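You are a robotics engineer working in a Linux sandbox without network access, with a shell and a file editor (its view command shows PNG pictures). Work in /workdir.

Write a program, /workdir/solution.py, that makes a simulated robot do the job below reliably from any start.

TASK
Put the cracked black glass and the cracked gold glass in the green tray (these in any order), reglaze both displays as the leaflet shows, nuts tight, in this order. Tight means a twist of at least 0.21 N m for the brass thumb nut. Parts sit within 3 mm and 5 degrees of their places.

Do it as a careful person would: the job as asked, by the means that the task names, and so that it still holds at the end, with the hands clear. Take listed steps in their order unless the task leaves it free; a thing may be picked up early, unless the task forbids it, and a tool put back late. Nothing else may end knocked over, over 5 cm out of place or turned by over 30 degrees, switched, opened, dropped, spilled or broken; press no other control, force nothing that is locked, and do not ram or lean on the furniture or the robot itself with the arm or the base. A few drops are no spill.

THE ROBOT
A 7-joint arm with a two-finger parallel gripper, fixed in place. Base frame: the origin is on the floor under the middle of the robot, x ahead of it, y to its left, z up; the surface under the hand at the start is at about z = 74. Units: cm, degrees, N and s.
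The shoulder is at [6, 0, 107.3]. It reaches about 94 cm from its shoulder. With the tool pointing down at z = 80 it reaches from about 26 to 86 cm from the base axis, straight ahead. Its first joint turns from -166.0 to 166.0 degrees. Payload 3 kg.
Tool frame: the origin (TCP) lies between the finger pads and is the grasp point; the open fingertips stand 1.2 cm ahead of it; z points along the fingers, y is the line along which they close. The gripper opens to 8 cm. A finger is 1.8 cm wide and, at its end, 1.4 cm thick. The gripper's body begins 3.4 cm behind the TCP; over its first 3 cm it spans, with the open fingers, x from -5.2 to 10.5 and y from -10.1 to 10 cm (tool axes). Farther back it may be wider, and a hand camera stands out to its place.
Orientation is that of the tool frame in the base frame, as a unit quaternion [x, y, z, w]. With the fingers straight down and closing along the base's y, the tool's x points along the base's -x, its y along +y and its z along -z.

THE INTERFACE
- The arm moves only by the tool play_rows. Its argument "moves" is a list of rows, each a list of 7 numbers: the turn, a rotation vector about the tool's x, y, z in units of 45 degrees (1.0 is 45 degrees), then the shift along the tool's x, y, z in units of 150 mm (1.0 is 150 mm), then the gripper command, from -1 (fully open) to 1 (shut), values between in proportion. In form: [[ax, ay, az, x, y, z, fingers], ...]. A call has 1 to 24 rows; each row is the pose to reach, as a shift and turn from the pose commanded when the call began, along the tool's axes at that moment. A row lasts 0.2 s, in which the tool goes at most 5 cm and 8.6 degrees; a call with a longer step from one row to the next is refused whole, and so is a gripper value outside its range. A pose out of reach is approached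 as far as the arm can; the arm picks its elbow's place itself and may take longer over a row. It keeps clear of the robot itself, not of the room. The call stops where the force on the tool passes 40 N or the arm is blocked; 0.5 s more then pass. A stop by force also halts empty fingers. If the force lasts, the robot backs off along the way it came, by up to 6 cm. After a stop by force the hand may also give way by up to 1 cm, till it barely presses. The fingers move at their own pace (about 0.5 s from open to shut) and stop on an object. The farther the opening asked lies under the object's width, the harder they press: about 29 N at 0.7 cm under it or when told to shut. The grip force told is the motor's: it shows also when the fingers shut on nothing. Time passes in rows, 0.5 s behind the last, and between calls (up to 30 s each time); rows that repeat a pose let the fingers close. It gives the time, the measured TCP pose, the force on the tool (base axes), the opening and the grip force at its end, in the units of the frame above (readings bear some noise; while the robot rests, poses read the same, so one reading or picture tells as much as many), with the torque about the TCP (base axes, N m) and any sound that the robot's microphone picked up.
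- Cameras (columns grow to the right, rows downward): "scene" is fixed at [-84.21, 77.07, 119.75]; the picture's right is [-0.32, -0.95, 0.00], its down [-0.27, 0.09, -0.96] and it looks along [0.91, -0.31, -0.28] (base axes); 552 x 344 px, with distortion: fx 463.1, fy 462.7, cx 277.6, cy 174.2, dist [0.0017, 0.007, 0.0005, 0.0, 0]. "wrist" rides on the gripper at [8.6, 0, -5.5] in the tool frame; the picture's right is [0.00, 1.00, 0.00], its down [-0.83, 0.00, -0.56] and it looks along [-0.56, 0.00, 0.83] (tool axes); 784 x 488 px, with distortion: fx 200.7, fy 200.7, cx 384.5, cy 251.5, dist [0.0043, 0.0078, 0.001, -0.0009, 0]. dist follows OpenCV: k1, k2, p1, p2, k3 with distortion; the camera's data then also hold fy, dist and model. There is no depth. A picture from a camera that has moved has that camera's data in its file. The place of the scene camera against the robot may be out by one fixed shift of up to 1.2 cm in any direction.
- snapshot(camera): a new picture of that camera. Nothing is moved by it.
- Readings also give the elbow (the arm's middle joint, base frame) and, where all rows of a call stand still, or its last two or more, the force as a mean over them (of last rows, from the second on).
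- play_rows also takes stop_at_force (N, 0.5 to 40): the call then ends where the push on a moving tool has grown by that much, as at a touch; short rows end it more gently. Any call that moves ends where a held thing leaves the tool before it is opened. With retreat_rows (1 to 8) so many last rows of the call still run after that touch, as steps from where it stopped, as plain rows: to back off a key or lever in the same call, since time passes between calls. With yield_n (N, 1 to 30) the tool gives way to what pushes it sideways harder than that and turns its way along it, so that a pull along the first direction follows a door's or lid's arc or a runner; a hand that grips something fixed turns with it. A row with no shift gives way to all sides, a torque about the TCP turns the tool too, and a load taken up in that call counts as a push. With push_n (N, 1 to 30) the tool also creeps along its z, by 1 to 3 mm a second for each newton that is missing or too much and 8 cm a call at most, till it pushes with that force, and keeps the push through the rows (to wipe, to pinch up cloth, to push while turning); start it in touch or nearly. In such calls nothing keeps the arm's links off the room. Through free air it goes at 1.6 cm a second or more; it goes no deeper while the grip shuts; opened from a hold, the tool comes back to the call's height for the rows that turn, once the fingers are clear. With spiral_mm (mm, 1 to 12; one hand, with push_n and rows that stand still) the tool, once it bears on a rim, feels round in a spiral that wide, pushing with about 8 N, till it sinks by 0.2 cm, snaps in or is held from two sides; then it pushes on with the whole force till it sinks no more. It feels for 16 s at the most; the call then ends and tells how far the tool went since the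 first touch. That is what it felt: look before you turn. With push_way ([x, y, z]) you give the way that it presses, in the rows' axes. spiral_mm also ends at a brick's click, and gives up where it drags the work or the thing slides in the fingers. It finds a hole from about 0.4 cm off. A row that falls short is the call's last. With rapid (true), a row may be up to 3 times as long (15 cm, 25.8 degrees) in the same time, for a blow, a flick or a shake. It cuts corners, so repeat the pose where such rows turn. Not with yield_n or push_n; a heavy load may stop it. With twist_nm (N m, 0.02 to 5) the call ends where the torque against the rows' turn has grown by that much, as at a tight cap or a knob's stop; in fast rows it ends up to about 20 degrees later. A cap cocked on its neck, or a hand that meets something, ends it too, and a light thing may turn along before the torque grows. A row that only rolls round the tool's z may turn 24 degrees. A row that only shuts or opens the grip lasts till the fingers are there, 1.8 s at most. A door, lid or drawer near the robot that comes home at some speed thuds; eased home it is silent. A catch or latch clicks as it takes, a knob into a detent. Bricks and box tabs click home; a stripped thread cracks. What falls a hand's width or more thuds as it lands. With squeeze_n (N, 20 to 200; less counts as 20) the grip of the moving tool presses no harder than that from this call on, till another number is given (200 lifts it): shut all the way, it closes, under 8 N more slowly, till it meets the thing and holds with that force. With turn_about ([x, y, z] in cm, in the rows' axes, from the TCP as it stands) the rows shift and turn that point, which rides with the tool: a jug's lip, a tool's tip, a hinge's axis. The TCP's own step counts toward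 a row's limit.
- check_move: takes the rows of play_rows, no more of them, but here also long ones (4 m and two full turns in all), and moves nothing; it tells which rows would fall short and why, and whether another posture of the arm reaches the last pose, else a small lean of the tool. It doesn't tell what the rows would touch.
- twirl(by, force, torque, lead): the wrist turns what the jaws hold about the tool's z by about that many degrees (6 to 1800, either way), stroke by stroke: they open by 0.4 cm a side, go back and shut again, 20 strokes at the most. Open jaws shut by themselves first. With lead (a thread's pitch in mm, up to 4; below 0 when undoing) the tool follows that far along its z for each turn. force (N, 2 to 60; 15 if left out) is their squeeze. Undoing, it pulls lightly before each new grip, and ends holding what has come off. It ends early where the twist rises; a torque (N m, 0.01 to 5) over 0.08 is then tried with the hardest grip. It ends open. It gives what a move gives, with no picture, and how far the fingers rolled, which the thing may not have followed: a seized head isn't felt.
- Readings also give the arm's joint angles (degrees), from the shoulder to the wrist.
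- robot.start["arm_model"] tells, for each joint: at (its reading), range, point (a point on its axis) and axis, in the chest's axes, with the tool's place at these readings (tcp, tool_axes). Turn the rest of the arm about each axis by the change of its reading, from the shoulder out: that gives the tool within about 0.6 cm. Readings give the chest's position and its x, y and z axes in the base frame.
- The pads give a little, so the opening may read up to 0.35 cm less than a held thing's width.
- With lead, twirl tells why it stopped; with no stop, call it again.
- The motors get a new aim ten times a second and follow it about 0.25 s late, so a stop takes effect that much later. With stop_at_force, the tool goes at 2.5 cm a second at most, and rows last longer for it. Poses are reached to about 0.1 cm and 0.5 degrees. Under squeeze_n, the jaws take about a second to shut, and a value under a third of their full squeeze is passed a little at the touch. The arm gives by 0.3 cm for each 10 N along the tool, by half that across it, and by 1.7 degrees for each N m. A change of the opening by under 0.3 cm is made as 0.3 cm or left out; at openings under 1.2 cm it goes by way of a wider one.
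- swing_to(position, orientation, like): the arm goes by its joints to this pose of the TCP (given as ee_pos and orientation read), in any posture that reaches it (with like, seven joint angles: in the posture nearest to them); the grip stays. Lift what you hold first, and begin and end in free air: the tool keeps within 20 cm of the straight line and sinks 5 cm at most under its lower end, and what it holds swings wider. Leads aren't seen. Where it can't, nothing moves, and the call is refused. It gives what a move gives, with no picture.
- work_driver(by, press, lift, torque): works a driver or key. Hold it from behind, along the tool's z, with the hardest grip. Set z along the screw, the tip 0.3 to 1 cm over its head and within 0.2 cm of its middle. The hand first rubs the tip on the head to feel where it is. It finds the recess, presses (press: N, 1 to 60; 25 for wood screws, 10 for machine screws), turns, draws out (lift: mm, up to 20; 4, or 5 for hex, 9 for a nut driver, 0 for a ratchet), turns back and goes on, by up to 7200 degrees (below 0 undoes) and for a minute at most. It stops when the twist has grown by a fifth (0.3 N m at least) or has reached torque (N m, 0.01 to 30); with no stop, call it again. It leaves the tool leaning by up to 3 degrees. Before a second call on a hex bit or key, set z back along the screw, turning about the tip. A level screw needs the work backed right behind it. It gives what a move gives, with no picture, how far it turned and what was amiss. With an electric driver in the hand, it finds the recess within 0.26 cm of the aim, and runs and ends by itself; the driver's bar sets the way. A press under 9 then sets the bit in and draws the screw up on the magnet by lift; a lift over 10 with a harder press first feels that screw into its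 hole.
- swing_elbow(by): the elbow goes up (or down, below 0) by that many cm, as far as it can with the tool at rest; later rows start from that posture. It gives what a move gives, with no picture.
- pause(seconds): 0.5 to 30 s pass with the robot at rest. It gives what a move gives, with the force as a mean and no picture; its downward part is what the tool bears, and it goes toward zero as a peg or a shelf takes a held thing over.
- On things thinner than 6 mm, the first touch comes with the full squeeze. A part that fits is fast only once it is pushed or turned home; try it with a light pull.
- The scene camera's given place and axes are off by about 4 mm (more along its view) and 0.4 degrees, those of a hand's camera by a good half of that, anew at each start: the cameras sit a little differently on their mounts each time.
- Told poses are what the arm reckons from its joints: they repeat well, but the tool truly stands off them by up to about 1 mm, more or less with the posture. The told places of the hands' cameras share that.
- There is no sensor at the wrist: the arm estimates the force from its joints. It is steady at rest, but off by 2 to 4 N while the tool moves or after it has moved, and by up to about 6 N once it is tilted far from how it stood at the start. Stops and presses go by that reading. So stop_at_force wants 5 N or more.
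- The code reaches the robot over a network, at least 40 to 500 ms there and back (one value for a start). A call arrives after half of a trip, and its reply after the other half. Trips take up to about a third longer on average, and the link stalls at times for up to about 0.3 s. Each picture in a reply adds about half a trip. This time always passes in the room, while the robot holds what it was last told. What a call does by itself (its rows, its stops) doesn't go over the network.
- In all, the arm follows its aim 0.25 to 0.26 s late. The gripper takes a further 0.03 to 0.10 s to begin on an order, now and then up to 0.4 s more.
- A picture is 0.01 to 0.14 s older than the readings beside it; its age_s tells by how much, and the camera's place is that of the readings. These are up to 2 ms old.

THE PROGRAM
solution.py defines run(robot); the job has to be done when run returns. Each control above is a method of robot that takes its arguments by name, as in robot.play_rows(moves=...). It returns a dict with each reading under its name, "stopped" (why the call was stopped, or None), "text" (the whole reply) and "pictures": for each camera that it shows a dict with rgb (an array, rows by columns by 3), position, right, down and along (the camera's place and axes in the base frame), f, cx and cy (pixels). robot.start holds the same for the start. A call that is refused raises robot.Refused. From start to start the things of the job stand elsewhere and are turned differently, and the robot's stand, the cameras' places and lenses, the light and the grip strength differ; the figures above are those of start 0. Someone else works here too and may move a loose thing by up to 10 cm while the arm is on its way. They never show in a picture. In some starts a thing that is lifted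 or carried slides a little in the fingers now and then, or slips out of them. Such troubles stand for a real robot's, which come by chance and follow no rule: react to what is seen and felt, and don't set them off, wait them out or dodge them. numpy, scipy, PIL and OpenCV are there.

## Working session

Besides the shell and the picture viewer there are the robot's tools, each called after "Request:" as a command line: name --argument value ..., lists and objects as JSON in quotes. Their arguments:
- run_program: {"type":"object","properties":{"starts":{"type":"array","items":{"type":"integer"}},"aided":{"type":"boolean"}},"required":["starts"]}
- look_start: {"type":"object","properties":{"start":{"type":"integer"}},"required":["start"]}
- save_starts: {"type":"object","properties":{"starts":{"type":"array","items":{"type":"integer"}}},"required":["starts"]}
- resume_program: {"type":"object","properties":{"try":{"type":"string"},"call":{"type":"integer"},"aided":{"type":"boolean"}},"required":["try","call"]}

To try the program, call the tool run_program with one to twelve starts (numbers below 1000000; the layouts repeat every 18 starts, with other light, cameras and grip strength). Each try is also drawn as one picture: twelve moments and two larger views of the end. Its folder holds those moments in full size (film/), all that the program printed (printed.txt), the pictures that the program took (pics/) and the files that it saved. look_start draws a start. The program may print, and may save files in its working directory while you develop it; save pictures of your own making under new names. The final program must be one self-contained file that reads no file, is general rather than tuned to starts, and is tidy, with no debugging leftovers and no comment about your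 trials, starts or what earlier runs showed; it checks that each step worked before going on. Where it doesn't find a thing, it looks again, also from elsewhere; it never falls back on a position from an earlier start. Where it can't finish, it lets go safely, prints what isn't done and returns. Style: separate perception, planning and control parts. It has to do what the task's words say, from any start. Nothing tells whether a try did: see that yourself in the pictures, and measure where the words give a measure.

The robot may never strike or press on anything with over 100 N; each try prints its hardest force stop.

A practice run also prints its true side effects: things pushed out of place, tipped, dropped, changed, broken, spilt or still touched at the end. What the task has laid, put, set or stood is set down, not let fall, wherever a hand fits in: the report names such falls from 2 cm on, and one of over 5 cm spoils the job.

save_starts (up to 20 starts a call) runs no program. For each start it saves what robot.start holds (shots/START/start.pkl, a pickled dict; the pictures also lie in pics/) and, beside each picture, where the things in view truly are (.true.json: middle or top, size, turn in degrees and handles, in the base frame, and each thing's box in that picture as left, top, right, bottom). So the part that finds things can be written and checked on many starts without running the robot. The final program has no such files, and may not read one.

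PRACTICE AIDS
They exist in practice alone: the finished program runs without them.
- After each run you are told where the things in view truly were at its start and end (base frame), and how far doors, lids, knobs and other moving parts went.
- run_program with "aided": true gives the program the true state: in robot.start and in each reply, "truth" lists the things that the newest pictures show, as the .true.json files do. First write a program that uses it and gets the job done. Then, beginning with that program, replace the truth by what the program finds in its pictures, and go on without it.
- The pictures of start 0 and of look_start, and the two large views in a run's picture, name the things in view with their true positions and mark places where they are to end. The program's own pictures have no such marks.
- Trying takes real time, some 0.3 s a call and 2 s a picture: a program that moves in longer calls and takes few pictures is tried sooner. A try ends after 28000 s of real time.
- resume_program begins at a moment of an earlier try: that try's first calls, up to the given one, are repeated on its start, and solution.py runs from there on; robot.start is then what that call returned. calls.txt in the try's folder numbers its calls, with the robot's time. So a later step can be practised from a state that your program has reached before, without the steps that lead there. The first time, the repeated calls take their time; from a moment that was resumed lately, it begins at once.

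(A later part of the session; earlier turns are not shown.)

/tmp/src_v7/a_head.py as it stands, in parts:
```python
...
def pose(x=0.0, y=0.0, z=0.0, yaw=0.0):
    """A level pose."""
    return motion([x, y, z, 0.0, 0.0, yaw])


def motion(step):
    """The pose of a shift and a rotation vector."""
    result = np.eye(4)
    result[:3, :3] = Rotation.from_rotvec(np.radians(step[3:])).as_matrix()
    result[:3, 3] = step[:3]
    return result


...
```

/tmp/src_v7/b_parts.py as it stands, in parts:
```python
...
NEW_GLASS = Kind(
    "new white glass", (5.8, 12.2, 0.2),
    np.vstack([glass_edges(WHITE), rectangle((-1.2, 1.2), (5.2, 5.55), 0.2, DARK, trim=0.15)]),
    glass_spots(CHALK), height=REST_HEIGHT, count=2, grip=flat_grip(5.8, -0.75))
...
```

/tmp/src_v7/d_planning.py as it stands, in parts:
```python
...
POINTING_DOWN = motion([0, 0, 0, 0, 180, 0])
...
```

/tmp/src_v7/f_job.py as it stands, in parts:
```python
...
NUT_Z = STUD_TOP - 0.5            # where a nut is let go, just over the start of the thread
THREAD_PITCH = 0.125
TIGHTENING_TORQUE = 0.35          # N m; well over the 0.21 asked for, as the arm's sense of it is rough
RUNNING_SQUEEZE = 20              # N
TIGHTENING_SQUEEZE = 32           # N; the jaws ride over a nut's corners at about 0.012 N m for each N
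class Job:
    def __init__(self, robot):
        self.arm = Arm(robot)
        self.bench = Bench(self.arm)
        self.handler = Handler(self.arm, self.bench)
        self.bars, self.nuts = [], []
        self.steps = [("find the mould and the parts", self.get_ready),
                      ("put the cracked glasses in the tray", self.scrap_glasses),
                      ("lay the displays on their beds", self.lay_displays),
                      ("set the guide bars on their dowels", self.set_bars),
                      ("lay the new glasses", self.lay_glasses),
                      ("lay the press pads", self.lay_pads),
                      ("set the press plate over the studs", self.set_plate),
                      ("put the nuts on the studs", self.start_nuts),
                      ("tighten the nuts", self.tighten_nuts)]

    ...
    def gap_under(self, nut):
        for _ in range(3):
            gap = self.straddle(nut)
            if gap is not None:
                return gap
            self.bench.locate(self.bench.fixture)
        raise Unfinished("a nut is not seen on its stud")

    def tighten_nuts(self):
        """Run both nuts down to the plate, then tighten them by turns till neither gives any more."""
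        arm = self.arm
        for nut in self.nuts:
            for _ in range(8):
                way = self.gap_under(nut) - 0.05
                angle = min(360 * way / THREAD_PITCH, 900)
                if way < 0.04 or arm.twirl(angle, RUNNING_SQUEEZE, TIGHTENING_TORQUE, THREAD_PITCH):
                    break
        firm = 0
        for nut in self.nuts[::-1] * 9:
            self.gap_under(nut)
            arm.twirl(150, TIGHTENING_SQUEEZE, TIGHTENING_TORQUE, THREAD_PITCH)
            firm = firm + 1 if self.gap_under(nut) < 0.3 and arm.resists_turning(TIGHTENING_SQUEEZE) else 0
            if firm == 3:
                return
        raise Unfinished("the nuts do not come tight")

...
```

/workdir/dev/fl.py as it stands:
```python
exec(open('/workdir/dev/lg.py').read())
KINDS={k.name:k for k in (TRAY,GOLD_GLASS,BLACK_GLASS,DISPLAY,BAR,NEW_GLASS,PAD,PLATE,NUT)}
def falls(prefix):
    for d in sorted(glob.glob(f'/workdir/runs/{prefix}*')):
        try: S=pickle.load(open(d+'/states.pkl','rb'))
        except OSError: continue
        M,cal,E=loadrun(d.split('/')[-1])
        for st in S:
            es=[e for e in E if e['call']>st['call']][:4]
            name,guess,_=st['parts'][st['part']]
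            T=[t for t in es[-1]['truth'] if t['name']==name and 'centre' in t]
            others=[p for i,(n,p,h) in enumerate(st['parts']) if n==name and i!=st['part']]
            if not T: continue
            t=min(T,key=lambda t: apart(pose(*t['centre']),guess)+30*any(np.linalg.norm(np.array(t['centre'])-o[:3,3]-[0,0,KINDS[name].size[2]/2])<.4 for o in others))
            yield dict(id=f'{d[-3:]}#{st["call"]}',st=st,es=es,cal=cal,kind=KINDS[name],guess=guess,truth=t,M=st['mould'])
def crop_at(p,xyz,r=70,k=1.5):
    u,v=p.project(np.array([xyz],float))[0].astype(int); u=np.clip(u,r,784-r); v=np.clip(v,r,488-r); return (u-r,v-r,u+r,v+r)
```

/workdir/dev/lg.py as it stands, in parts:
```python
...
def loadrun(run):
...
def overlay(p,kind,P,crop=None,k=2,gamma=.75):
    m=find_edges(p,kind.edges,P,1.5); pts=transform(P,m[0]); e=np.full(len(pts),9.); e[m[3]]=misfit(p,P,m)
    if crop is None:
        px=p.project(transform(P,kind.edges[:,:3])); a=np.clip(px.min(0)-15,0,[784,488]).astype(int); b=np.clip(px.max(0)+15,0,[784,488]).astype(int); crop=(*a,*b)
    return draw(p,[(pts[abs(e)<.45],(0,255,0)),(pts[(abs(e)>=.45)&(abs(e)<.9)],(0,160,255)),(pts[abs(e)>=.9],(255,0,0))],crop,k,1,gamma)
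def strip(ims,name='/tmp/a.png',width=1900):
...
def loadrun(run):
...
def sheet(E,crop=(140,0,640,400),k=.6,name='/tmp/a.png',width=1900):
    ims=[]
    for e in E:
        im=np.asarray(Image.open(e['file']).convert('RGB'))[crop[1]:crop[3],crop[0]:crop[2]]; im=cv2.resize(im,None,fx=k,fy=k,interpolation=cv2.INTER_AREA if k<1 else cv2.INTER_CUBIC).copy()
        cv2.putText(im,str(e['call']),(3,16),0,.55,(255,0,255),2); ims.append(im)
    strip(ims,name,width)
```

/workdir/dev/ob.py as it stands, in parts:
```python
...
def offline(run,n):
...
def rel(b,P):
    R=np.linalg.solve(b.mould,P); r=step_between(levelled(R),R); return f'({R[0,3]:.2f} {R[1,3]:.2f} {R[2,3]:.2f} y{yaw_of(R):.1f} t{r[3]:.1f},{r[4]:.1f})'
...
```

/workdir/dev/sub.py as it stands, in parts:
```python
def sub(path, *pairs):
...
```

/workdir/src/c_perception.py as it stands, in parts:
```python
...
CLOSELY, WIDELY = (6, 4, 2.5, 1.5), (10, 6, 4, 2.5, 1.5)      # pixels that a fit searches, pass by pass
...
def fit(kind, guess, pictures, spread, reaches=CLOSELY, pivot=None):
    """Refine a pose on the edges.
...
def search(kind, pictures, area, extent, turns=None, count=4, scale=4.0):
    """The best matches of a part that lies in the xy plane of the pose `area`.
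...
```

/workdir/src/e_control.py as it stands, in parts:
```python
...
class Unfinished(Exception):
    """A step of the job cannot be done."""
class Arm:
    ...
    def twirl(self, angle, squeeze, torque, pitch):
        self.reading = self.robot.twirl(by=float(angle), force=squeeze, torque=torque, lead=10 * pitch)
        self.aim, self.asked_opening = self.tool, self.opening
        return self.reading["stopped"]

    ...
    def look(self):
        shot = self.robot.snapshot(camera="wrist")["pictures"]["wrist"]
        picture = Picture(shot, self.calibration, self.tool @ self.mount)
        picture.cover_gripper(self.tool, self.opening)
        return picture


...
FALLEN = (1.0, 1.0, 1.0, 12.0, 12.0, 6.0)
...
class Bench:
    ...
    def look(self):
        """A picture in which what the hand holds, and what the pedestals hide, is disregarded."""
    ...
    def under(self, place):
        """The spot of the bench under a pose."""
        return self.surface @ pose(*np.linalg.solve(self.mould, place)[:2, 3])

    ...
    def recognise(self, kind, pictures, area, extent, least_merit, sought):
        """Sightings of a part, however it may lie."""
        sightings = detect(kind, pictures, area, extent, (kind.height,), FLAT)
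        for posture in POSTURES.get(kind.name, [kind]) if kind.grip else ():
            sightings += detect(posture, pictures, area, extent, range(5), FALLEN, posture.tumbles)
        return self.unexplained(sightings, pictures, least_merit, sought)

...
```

View /tmp/a.png

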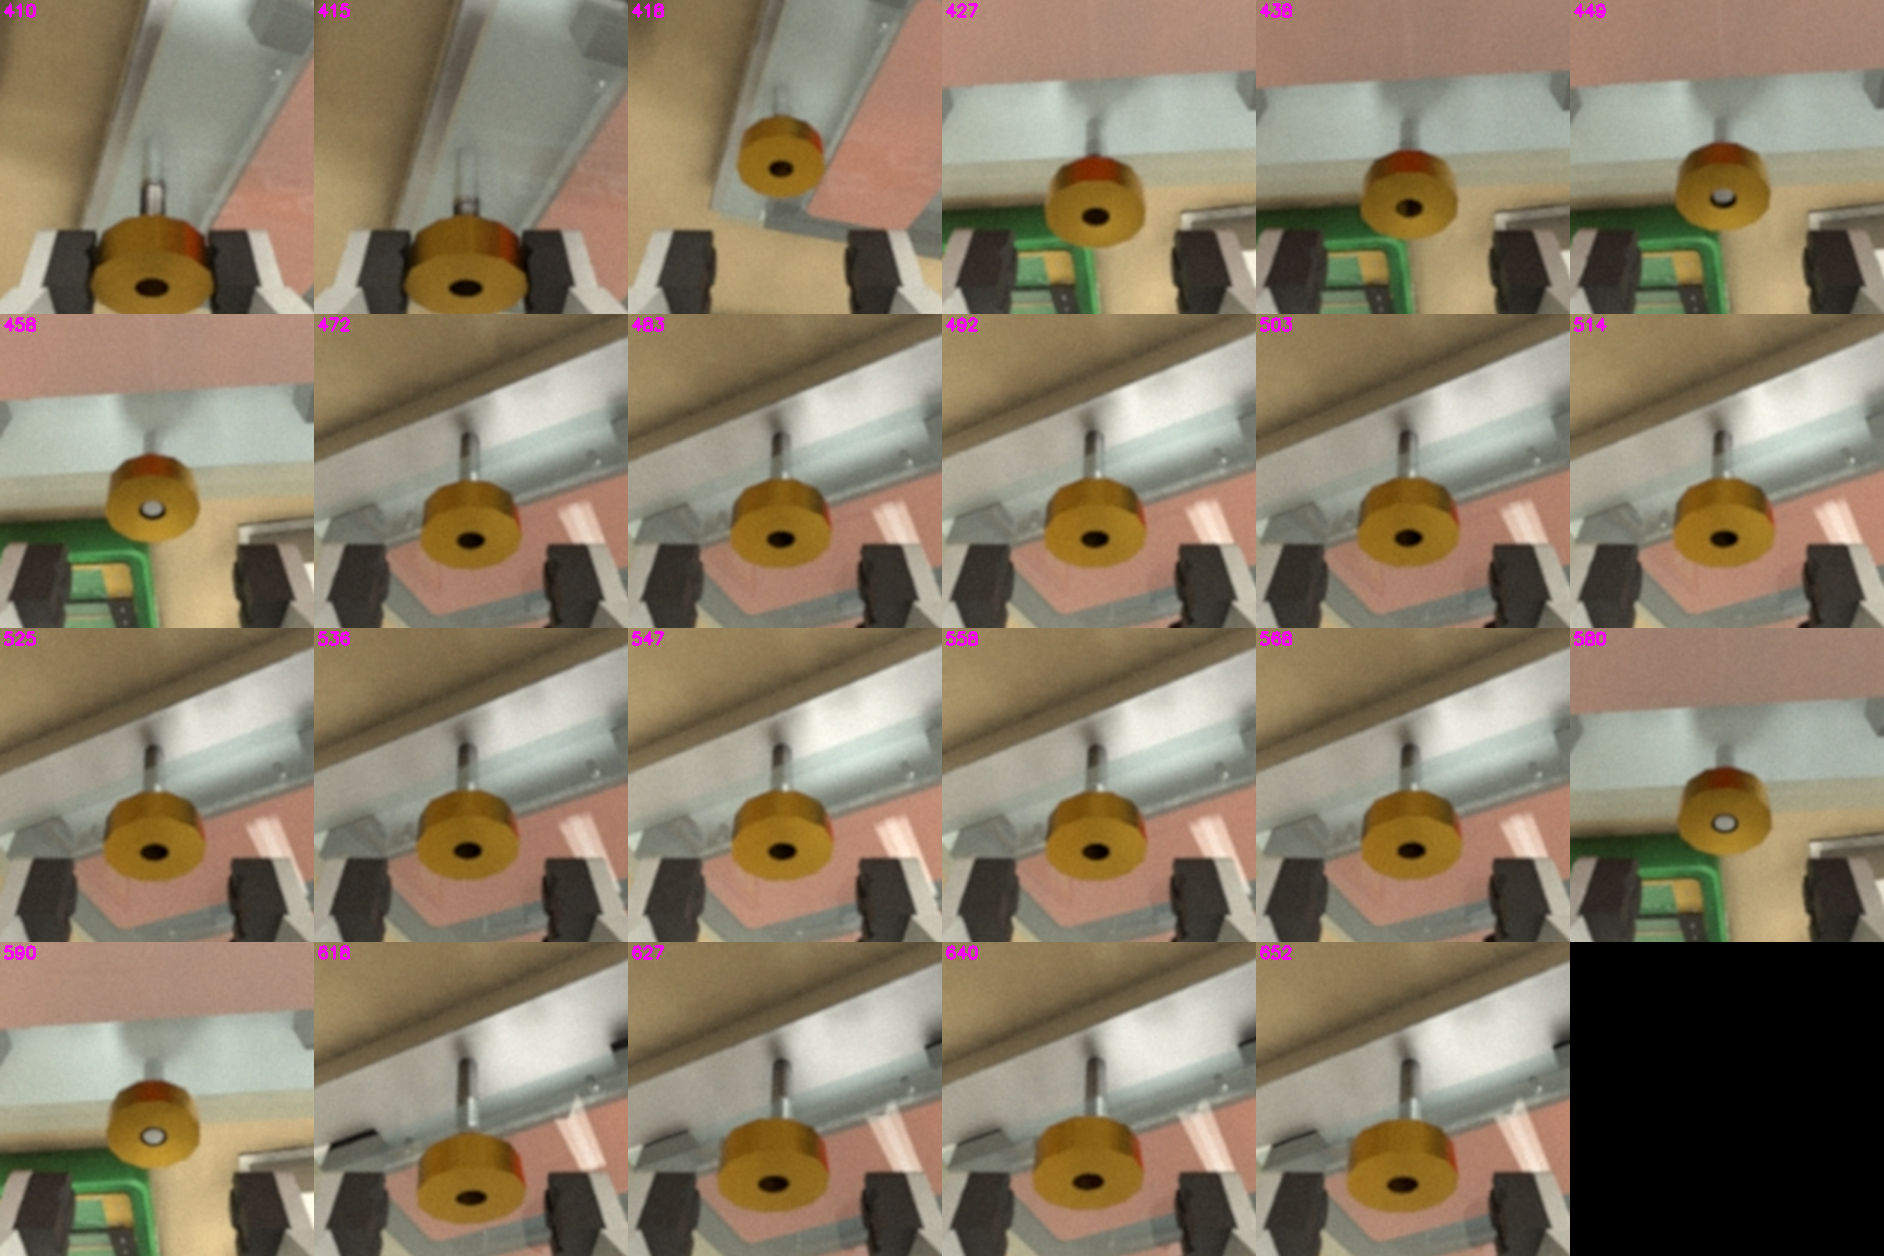

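```bash
cd /workdir && cat > /tmp/e.py <<'EOF'
exec(open('/workdir/dev/sub.py').read())
sub('src/f_job.py',
('''THREAD_PITCH = 0.125
''','''THREAD_PITCH = 0.125
LAST_GAP = 0.13                   # over the plate, from where the nuts are tightened in small steps
'''),
('''                      ("tighten the nuts"''','''                      ("run the nuts down", self.run_nuts_down),
                      ("tighten the nuts"'''),
(('    def tighten_nuts','        firm = 0'),'''    def run_nuts_down(self):
        """Always turn the higher nut: one that bears on the plate alone would lever the other off its thread."""
        gaps = dict.fromkeys(self.nuts, np.inf)
        for _ in range(12):
            nut = max(gaps, key=gaps.get)
            if gaps[nut] < LAST_GAP + 0.06:
                break
            angle = np.clip(360 * (self.gap_under(nut) - LAST_GAP) / THREAD_PITCH, 30, 900)
            stopped = self.arm.twirl(angle, RUNNING_SQUEEZE, TIGHTENING_TORQUE, THREAD_PITCH)
            gaps[nut] = self.gap_under(nut) - (0.3 if stopped else 0.0)
        if max(gaps.values()) > 0.45:
            raise Unfinished("a nut does not run down its stud")

    def tighten_nuts(self):
        """Tighten the nuts by turns, till neither gives any more."""
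        arm = self.arm
'''),
('''        arm = self.arm
        firm = 0
        for nut in self.nuts[::-1] * 9:''','''        arm, firm = self.arm, 0
        for nut in self.nuts[::-1] * 12:'''))
EOF
python3 /tmp/e.py; cat > /tmp/v.py <<'EOF'
exec(open('/workdir/dev/ob.py').read())
b,part,seat=offline('068_start703',6)
M,cal,E=loadrun('068_start703')
es=[e for e in E if e['call']>150]
for e in es: print(e['call'],rel(b,e['tool']@POINTING_DOWN))
print(rel(b,pose(44.6,34.1,75.2,-46)),[rel(b,t) for t in b.pedestals])
sheet(es[3:15],(140,0,640,400),.93)
EOF
python3 /tmp/v.py
```

```text
cal support 0.9037950316797768
151 (-4.13 2.06 1.31 y90.2 t0.1,0.5)
154 (-4.21 2.13 1.54 y90.2 t0.3,0.0)
160 (-4.19 2.07 1.26 y90.2 t0.2,-0.0)
163 (-4.21 2.07 5.30 y90.2 t0.2,-0.0)
167 (-1.96 -17.25 2.90 y177.4 t0.1,0.3)
171 (-1.90 -17.34 -0.55 y177.7 t-0.0,-0.1)
175 (-0.04 -6.38 4.65 y179.9 t-0.1,-0.3)
176 (-0.04 -6.38 4.65 y179.9 t-0.1,-0.3)
178 (-0.04 -6.41 2.85 y179.8 t-1.4,-0.1)
180 (-0.03 -6.40 2.06 y179.8 t-1.4,-0.1)
184 (0.03 -6.46 6.07 y179.8 t-1.4,-0.1)
187 (2.25 16.67 3.00 y162.5 t0.0,-0.2)
194 (2.22 16.51 -0.54 y162.5 t0.0,-0.2)
199 (0.09 6.39 4.66 y-0.2 t-0.3,0.4)
200 (0.09 6.39 4.66 y-0.2 t-0.3,0.4)
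203 (0.11 6.47 2.86 y-0.2 t-0.2,-0.1)
208 (0.06 6.48 2.14 y-0.2 t-0.7,-0.2)
211 (0.10 6.45 6.14 y-0.2 t-0.1,-0.1)
215 (18.71 -4.73 5.12 y88.5 t0.1,0.2)
221 (18.68 -4.75 0.89 y88.5 t0.2,-0.2)
227 (2.33 -2.07 12.95 y89.7 t0.0,0.1)
229 (10.32 -2.07 12.90 y89.7 t0.0,0.1)
231 (28.01 -8.05 23.93 y89.7 t0.0,0.1)
233 (0.00 -8.02 23.97 y89.7 t-0.0,0.1)
236 (-30.02 -7.81 24.02 y89.7 t-0.0,0.1)
238 (-26.85 -9.62 13.00 y149.7 t-0.1,-0.3)
240 (-26.78 -9.56 13.01 y89.9 t0.0,-0.0)
243 (-26.82 -9.53 13.02 y29.8 t0.1,0.0)
245 (22.85 -5.18 12.98 y149.7 t0.0,0.1)
247 (22.88 -5.16 12.90 y89.9 t-0.0,0.0)
249 (22.91 -5.18 12.91 y30.0 t-0.1,-0.1)
252 (-35.98 0.13 20.16 y109.5 t0.2,-0.1)
254 (-19.98 -13.78 19.92 y70.2 t0.4,-0.2)
256 (-11.89 4.98 19.97 y89.9 t0.1,0.1)
258 (12.04 4.94 20.08 y89.8 t0.1,0.2)
260 (15.89 -13.99 20.01 y109.8 t-0.1,-0.3)
262 (28.05 -0.09 20.01 y69.7 t-0.1,-0.1)
(13.55 -5.83 -0.74 y-1.2 t0.0,0.0) ['(27.76 -6.96 0.50 y-1.2 t0.0,0.0)', '(18.56 -6.71 0.50 y-1.3 t0.0,0.0)', '(-41.68 -12.89 0.50 y173.9 t0.0,-0.0)', '(-39.61 11.24 0.50 y9.5 t0.0,0.0)', '(-21.96 -11.79 0.50 y0.3 t0.0,0.0)', '(-31.15 -11.83 0.50 y0.1 t0.0,0.0)']
```

View /tmp/a.png

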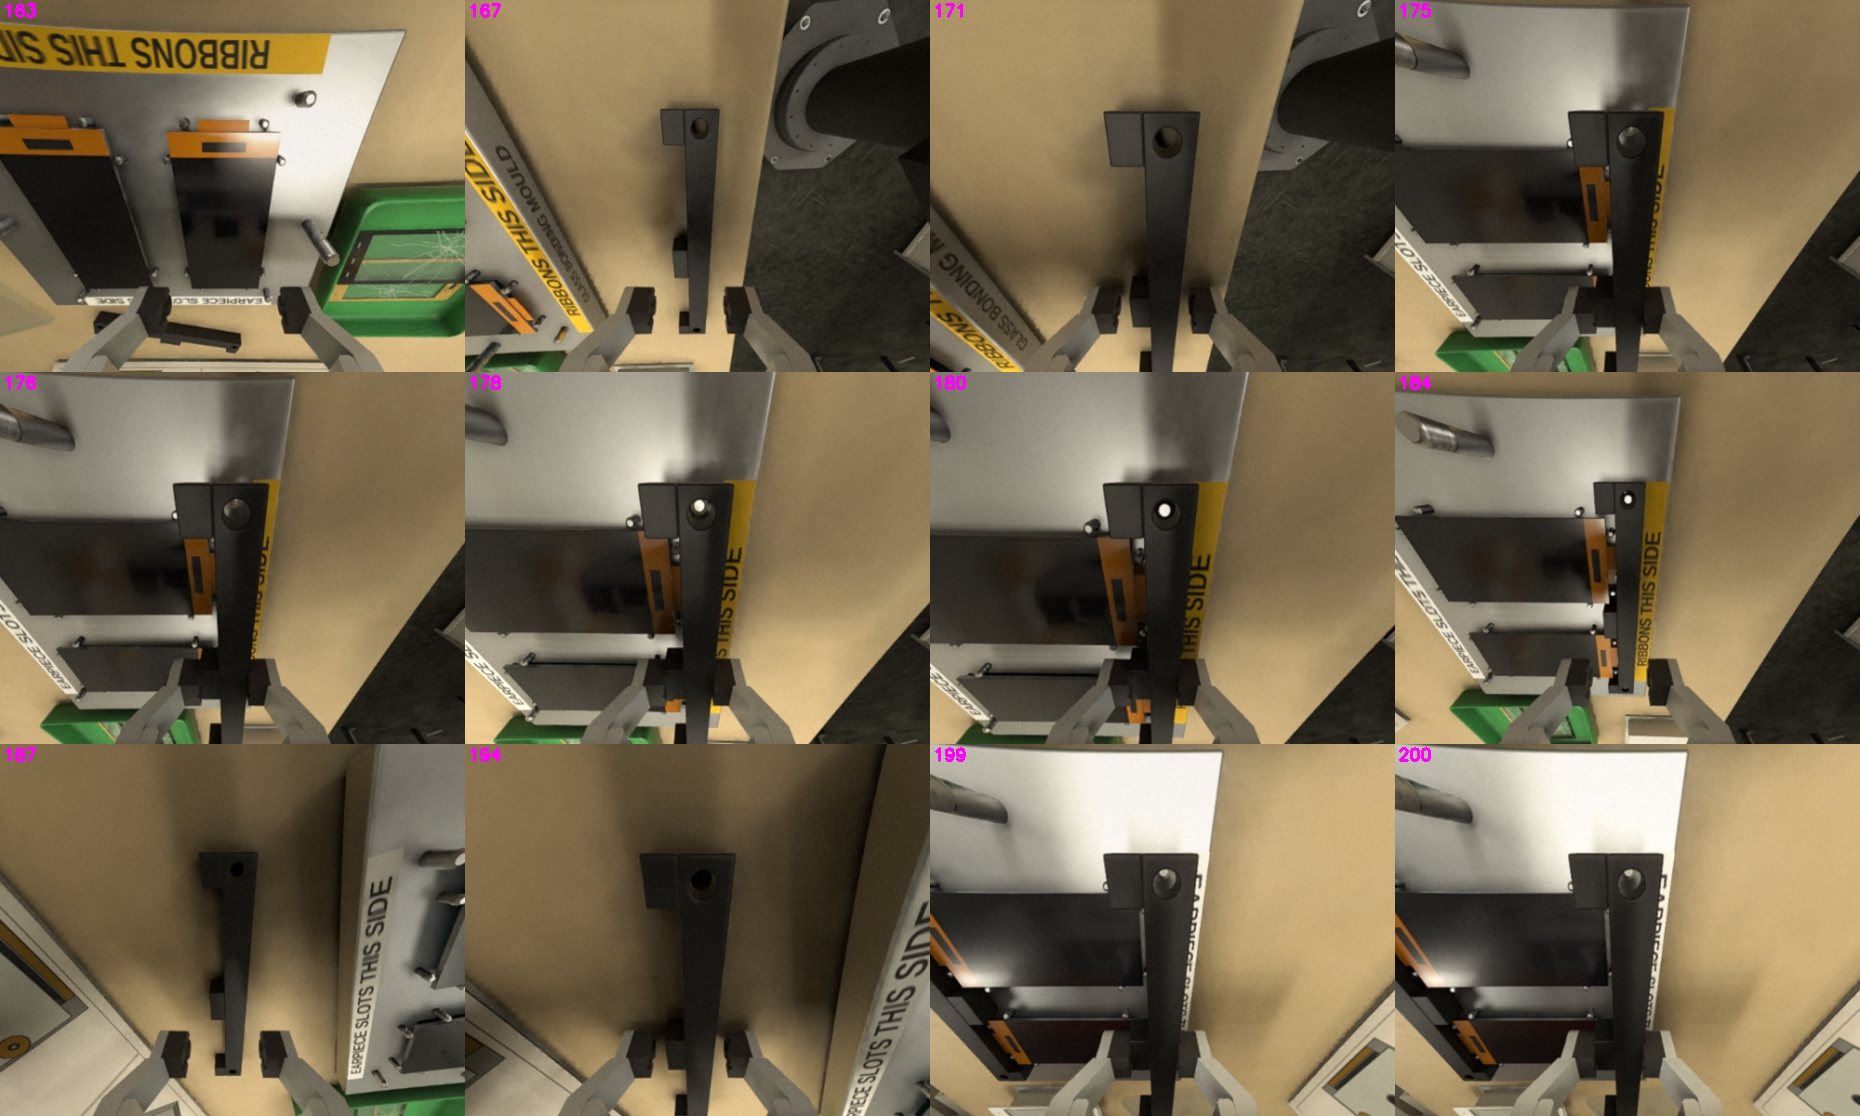

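```bash
cd /workdir && cat > /tmp/v.py <<'EOF'
exec(open('/workdir/dev/ob.py').read())
b,part,seat=offline('068_start703',6)
M,cal,E=loadrun('068_start703'); D={e['call']:e for e in E}
def bl(e):
    b.arm.look=lambda: pic(e,cal); return b.look()
ims=[]
for calls in ((227,229),(231,233,236),(252,254,256,258,260,262),(245,247,249)):
  for f in (bl,lambda e:pic(e,cal)):
    ps=[f(D[c]) for c in calls]
    s=max((fit(NEW_GLASS,M@pose(13.55,-5.83,-.84,-1.2)@motion([0,0,0,0,t,0])@pose(yaw=y),ps,FALLEN,WIDELY) for t in (15,22,30) for y in (0,180)),key=lambda s:s.merit)
    print(calls,rel(b,s.pose),f'{s.merit:.2f} s{s.support:.2f} l{s.likeness:.2f} v{s.visible:.2f}')
    if f is bl and len(calls)==2: P=s.pose; ims+=[overlay(p,NEW_GLASS,P,None,4) for p in ps]
ps=[bl(D[c]) for c in (227,229)]; area=b.under(M@pose(6.3,-3))
for h in range(5): print(h,[(round(sc,2),rel(b,p)[:22]) for sc,p in search(NEW_GLASS,ps,area@pose(z=h),(15,15),count=5)])
print([(rel(b,x.pose),round(float(x.merit),2)) for x in b.recognise(NEW_GLASS,ps,area,(15,15),.2,part)])
ims+=[overlay(bl(D[c]),NEW_GLASS,P,None,4) for c in (233,258,260,247)]
strip(ims)
EOF
python3 /tmp/v.py
```

```text
(227, 229) (13.46 -5.81 -0.96 y-0.9 t0.8,25.4) 0.68 s0.89 l0.54 v1.00
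(227, 229) (13.46 -5.81 -0.96 y-0.9 t0.8,25.4) 0.68 s0.89 l0.54 v1.00
(231, 233, 236) (13.44 -5.79 -0.89 y-1.1 t-0.0,24.5) 0.70 s0.85 l0.64 v1.00
(231, 233, 236) (13.44 -5.79 -0.90 y-1.1 t0.0,24.5) 0.68 s0.83 l0.64 v1.00
(252, 254, 256, 258, 260, 262) (13.43 -5.82 -0.86 y-1.0 t-0.0,24.4) 0.63 s0.81 l0.55 v1.00
(252, 254, 256, 258, 260, 262) (13.43 -5.82 -0.86 y-1.0 t-0.0,24.4) 0.61 s0.79 l0.55 v1.00
(245, 247, 249) (13.44 -5.84 -0.89 y-1.1 t0.2,25.8) 0.71 s0.90 l0.57 v1.00
(245, 247, 249) (13.44 -5.84 -0.89 y-1.1 t0.2,25.8) 0.62 s0.79 l0.57 v1.00
0 [(0.2, '(-6.45 -1.00 -2.00 y88'), (0.13, '(-6.20 4.50 -2.00 y84.'), (0.12, '(4.80 3.00 -2.00 y-80.'), (0.12, '(8.30 -2.75 -2.00 y-0.'), (0.11, '(4.30 -1.00 -2.00 y-83')]
1 [(0.24, '(-5.70 -1.50 -1.00 y92'), (0.16, '(-5.95 2.50 -1.00 y95.'), (0.14, '(4.80 2.00 -1.00 y-95.'), (0.13, '(12.30 -5.50 -1.00 y-1'), (0.12, '(-5.95 -6.00 -1.00 y-9')]
2 [(0.23, '(-5.20 -5.00 0.00 y-91'), (0.2, '(-4.95 3.00 0.00 y80.5'), (0.2, '(5.30 -1.50 0.00 y-83.'), (0.16, '(-5.45 -1.00 0.00 y80.'), (0.15, '(5.05 2.75 0.00 y-83.9')]
3 [(0.19, '(-4.20 -5.25 1.00 y-87'), (0.17, '(-4.70 2.00 1.00 y76.7'), (0.17, '(5.05 -2.00 1.00 y-83.'), (0.11, '(5.30 2.25 1.00 y-76.2'), (0.1, '(19.55 -5.50 1.00 y-0.')]
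4 [(0.15, '(-3.45 -5.50 2.00 y-87'), (0.14, '(5.55 -2.50 2.00 y-91.'), (0.13, '(21.30 -8.75 2.00 y76.'), (0.1, '(-3.95 1.25 2.00 y72.9'), (0.09, '(-6.95 -3.25 2.00 y-0.')]
[('(12.43 -5.61 -0.23 y-10.6 t-7.1,10.3)', 0.31), ('(-5.44 3.92 -0.60 y88.8 t2.9,-1.5)', 0.29), ('(-4.55 -5.05 0.45 y-88.4 t0.0,-0.0)', 0.27), ('(20.63 -8.95 3.01 y79.6 t0.9,9.1)', 0.2)]
```

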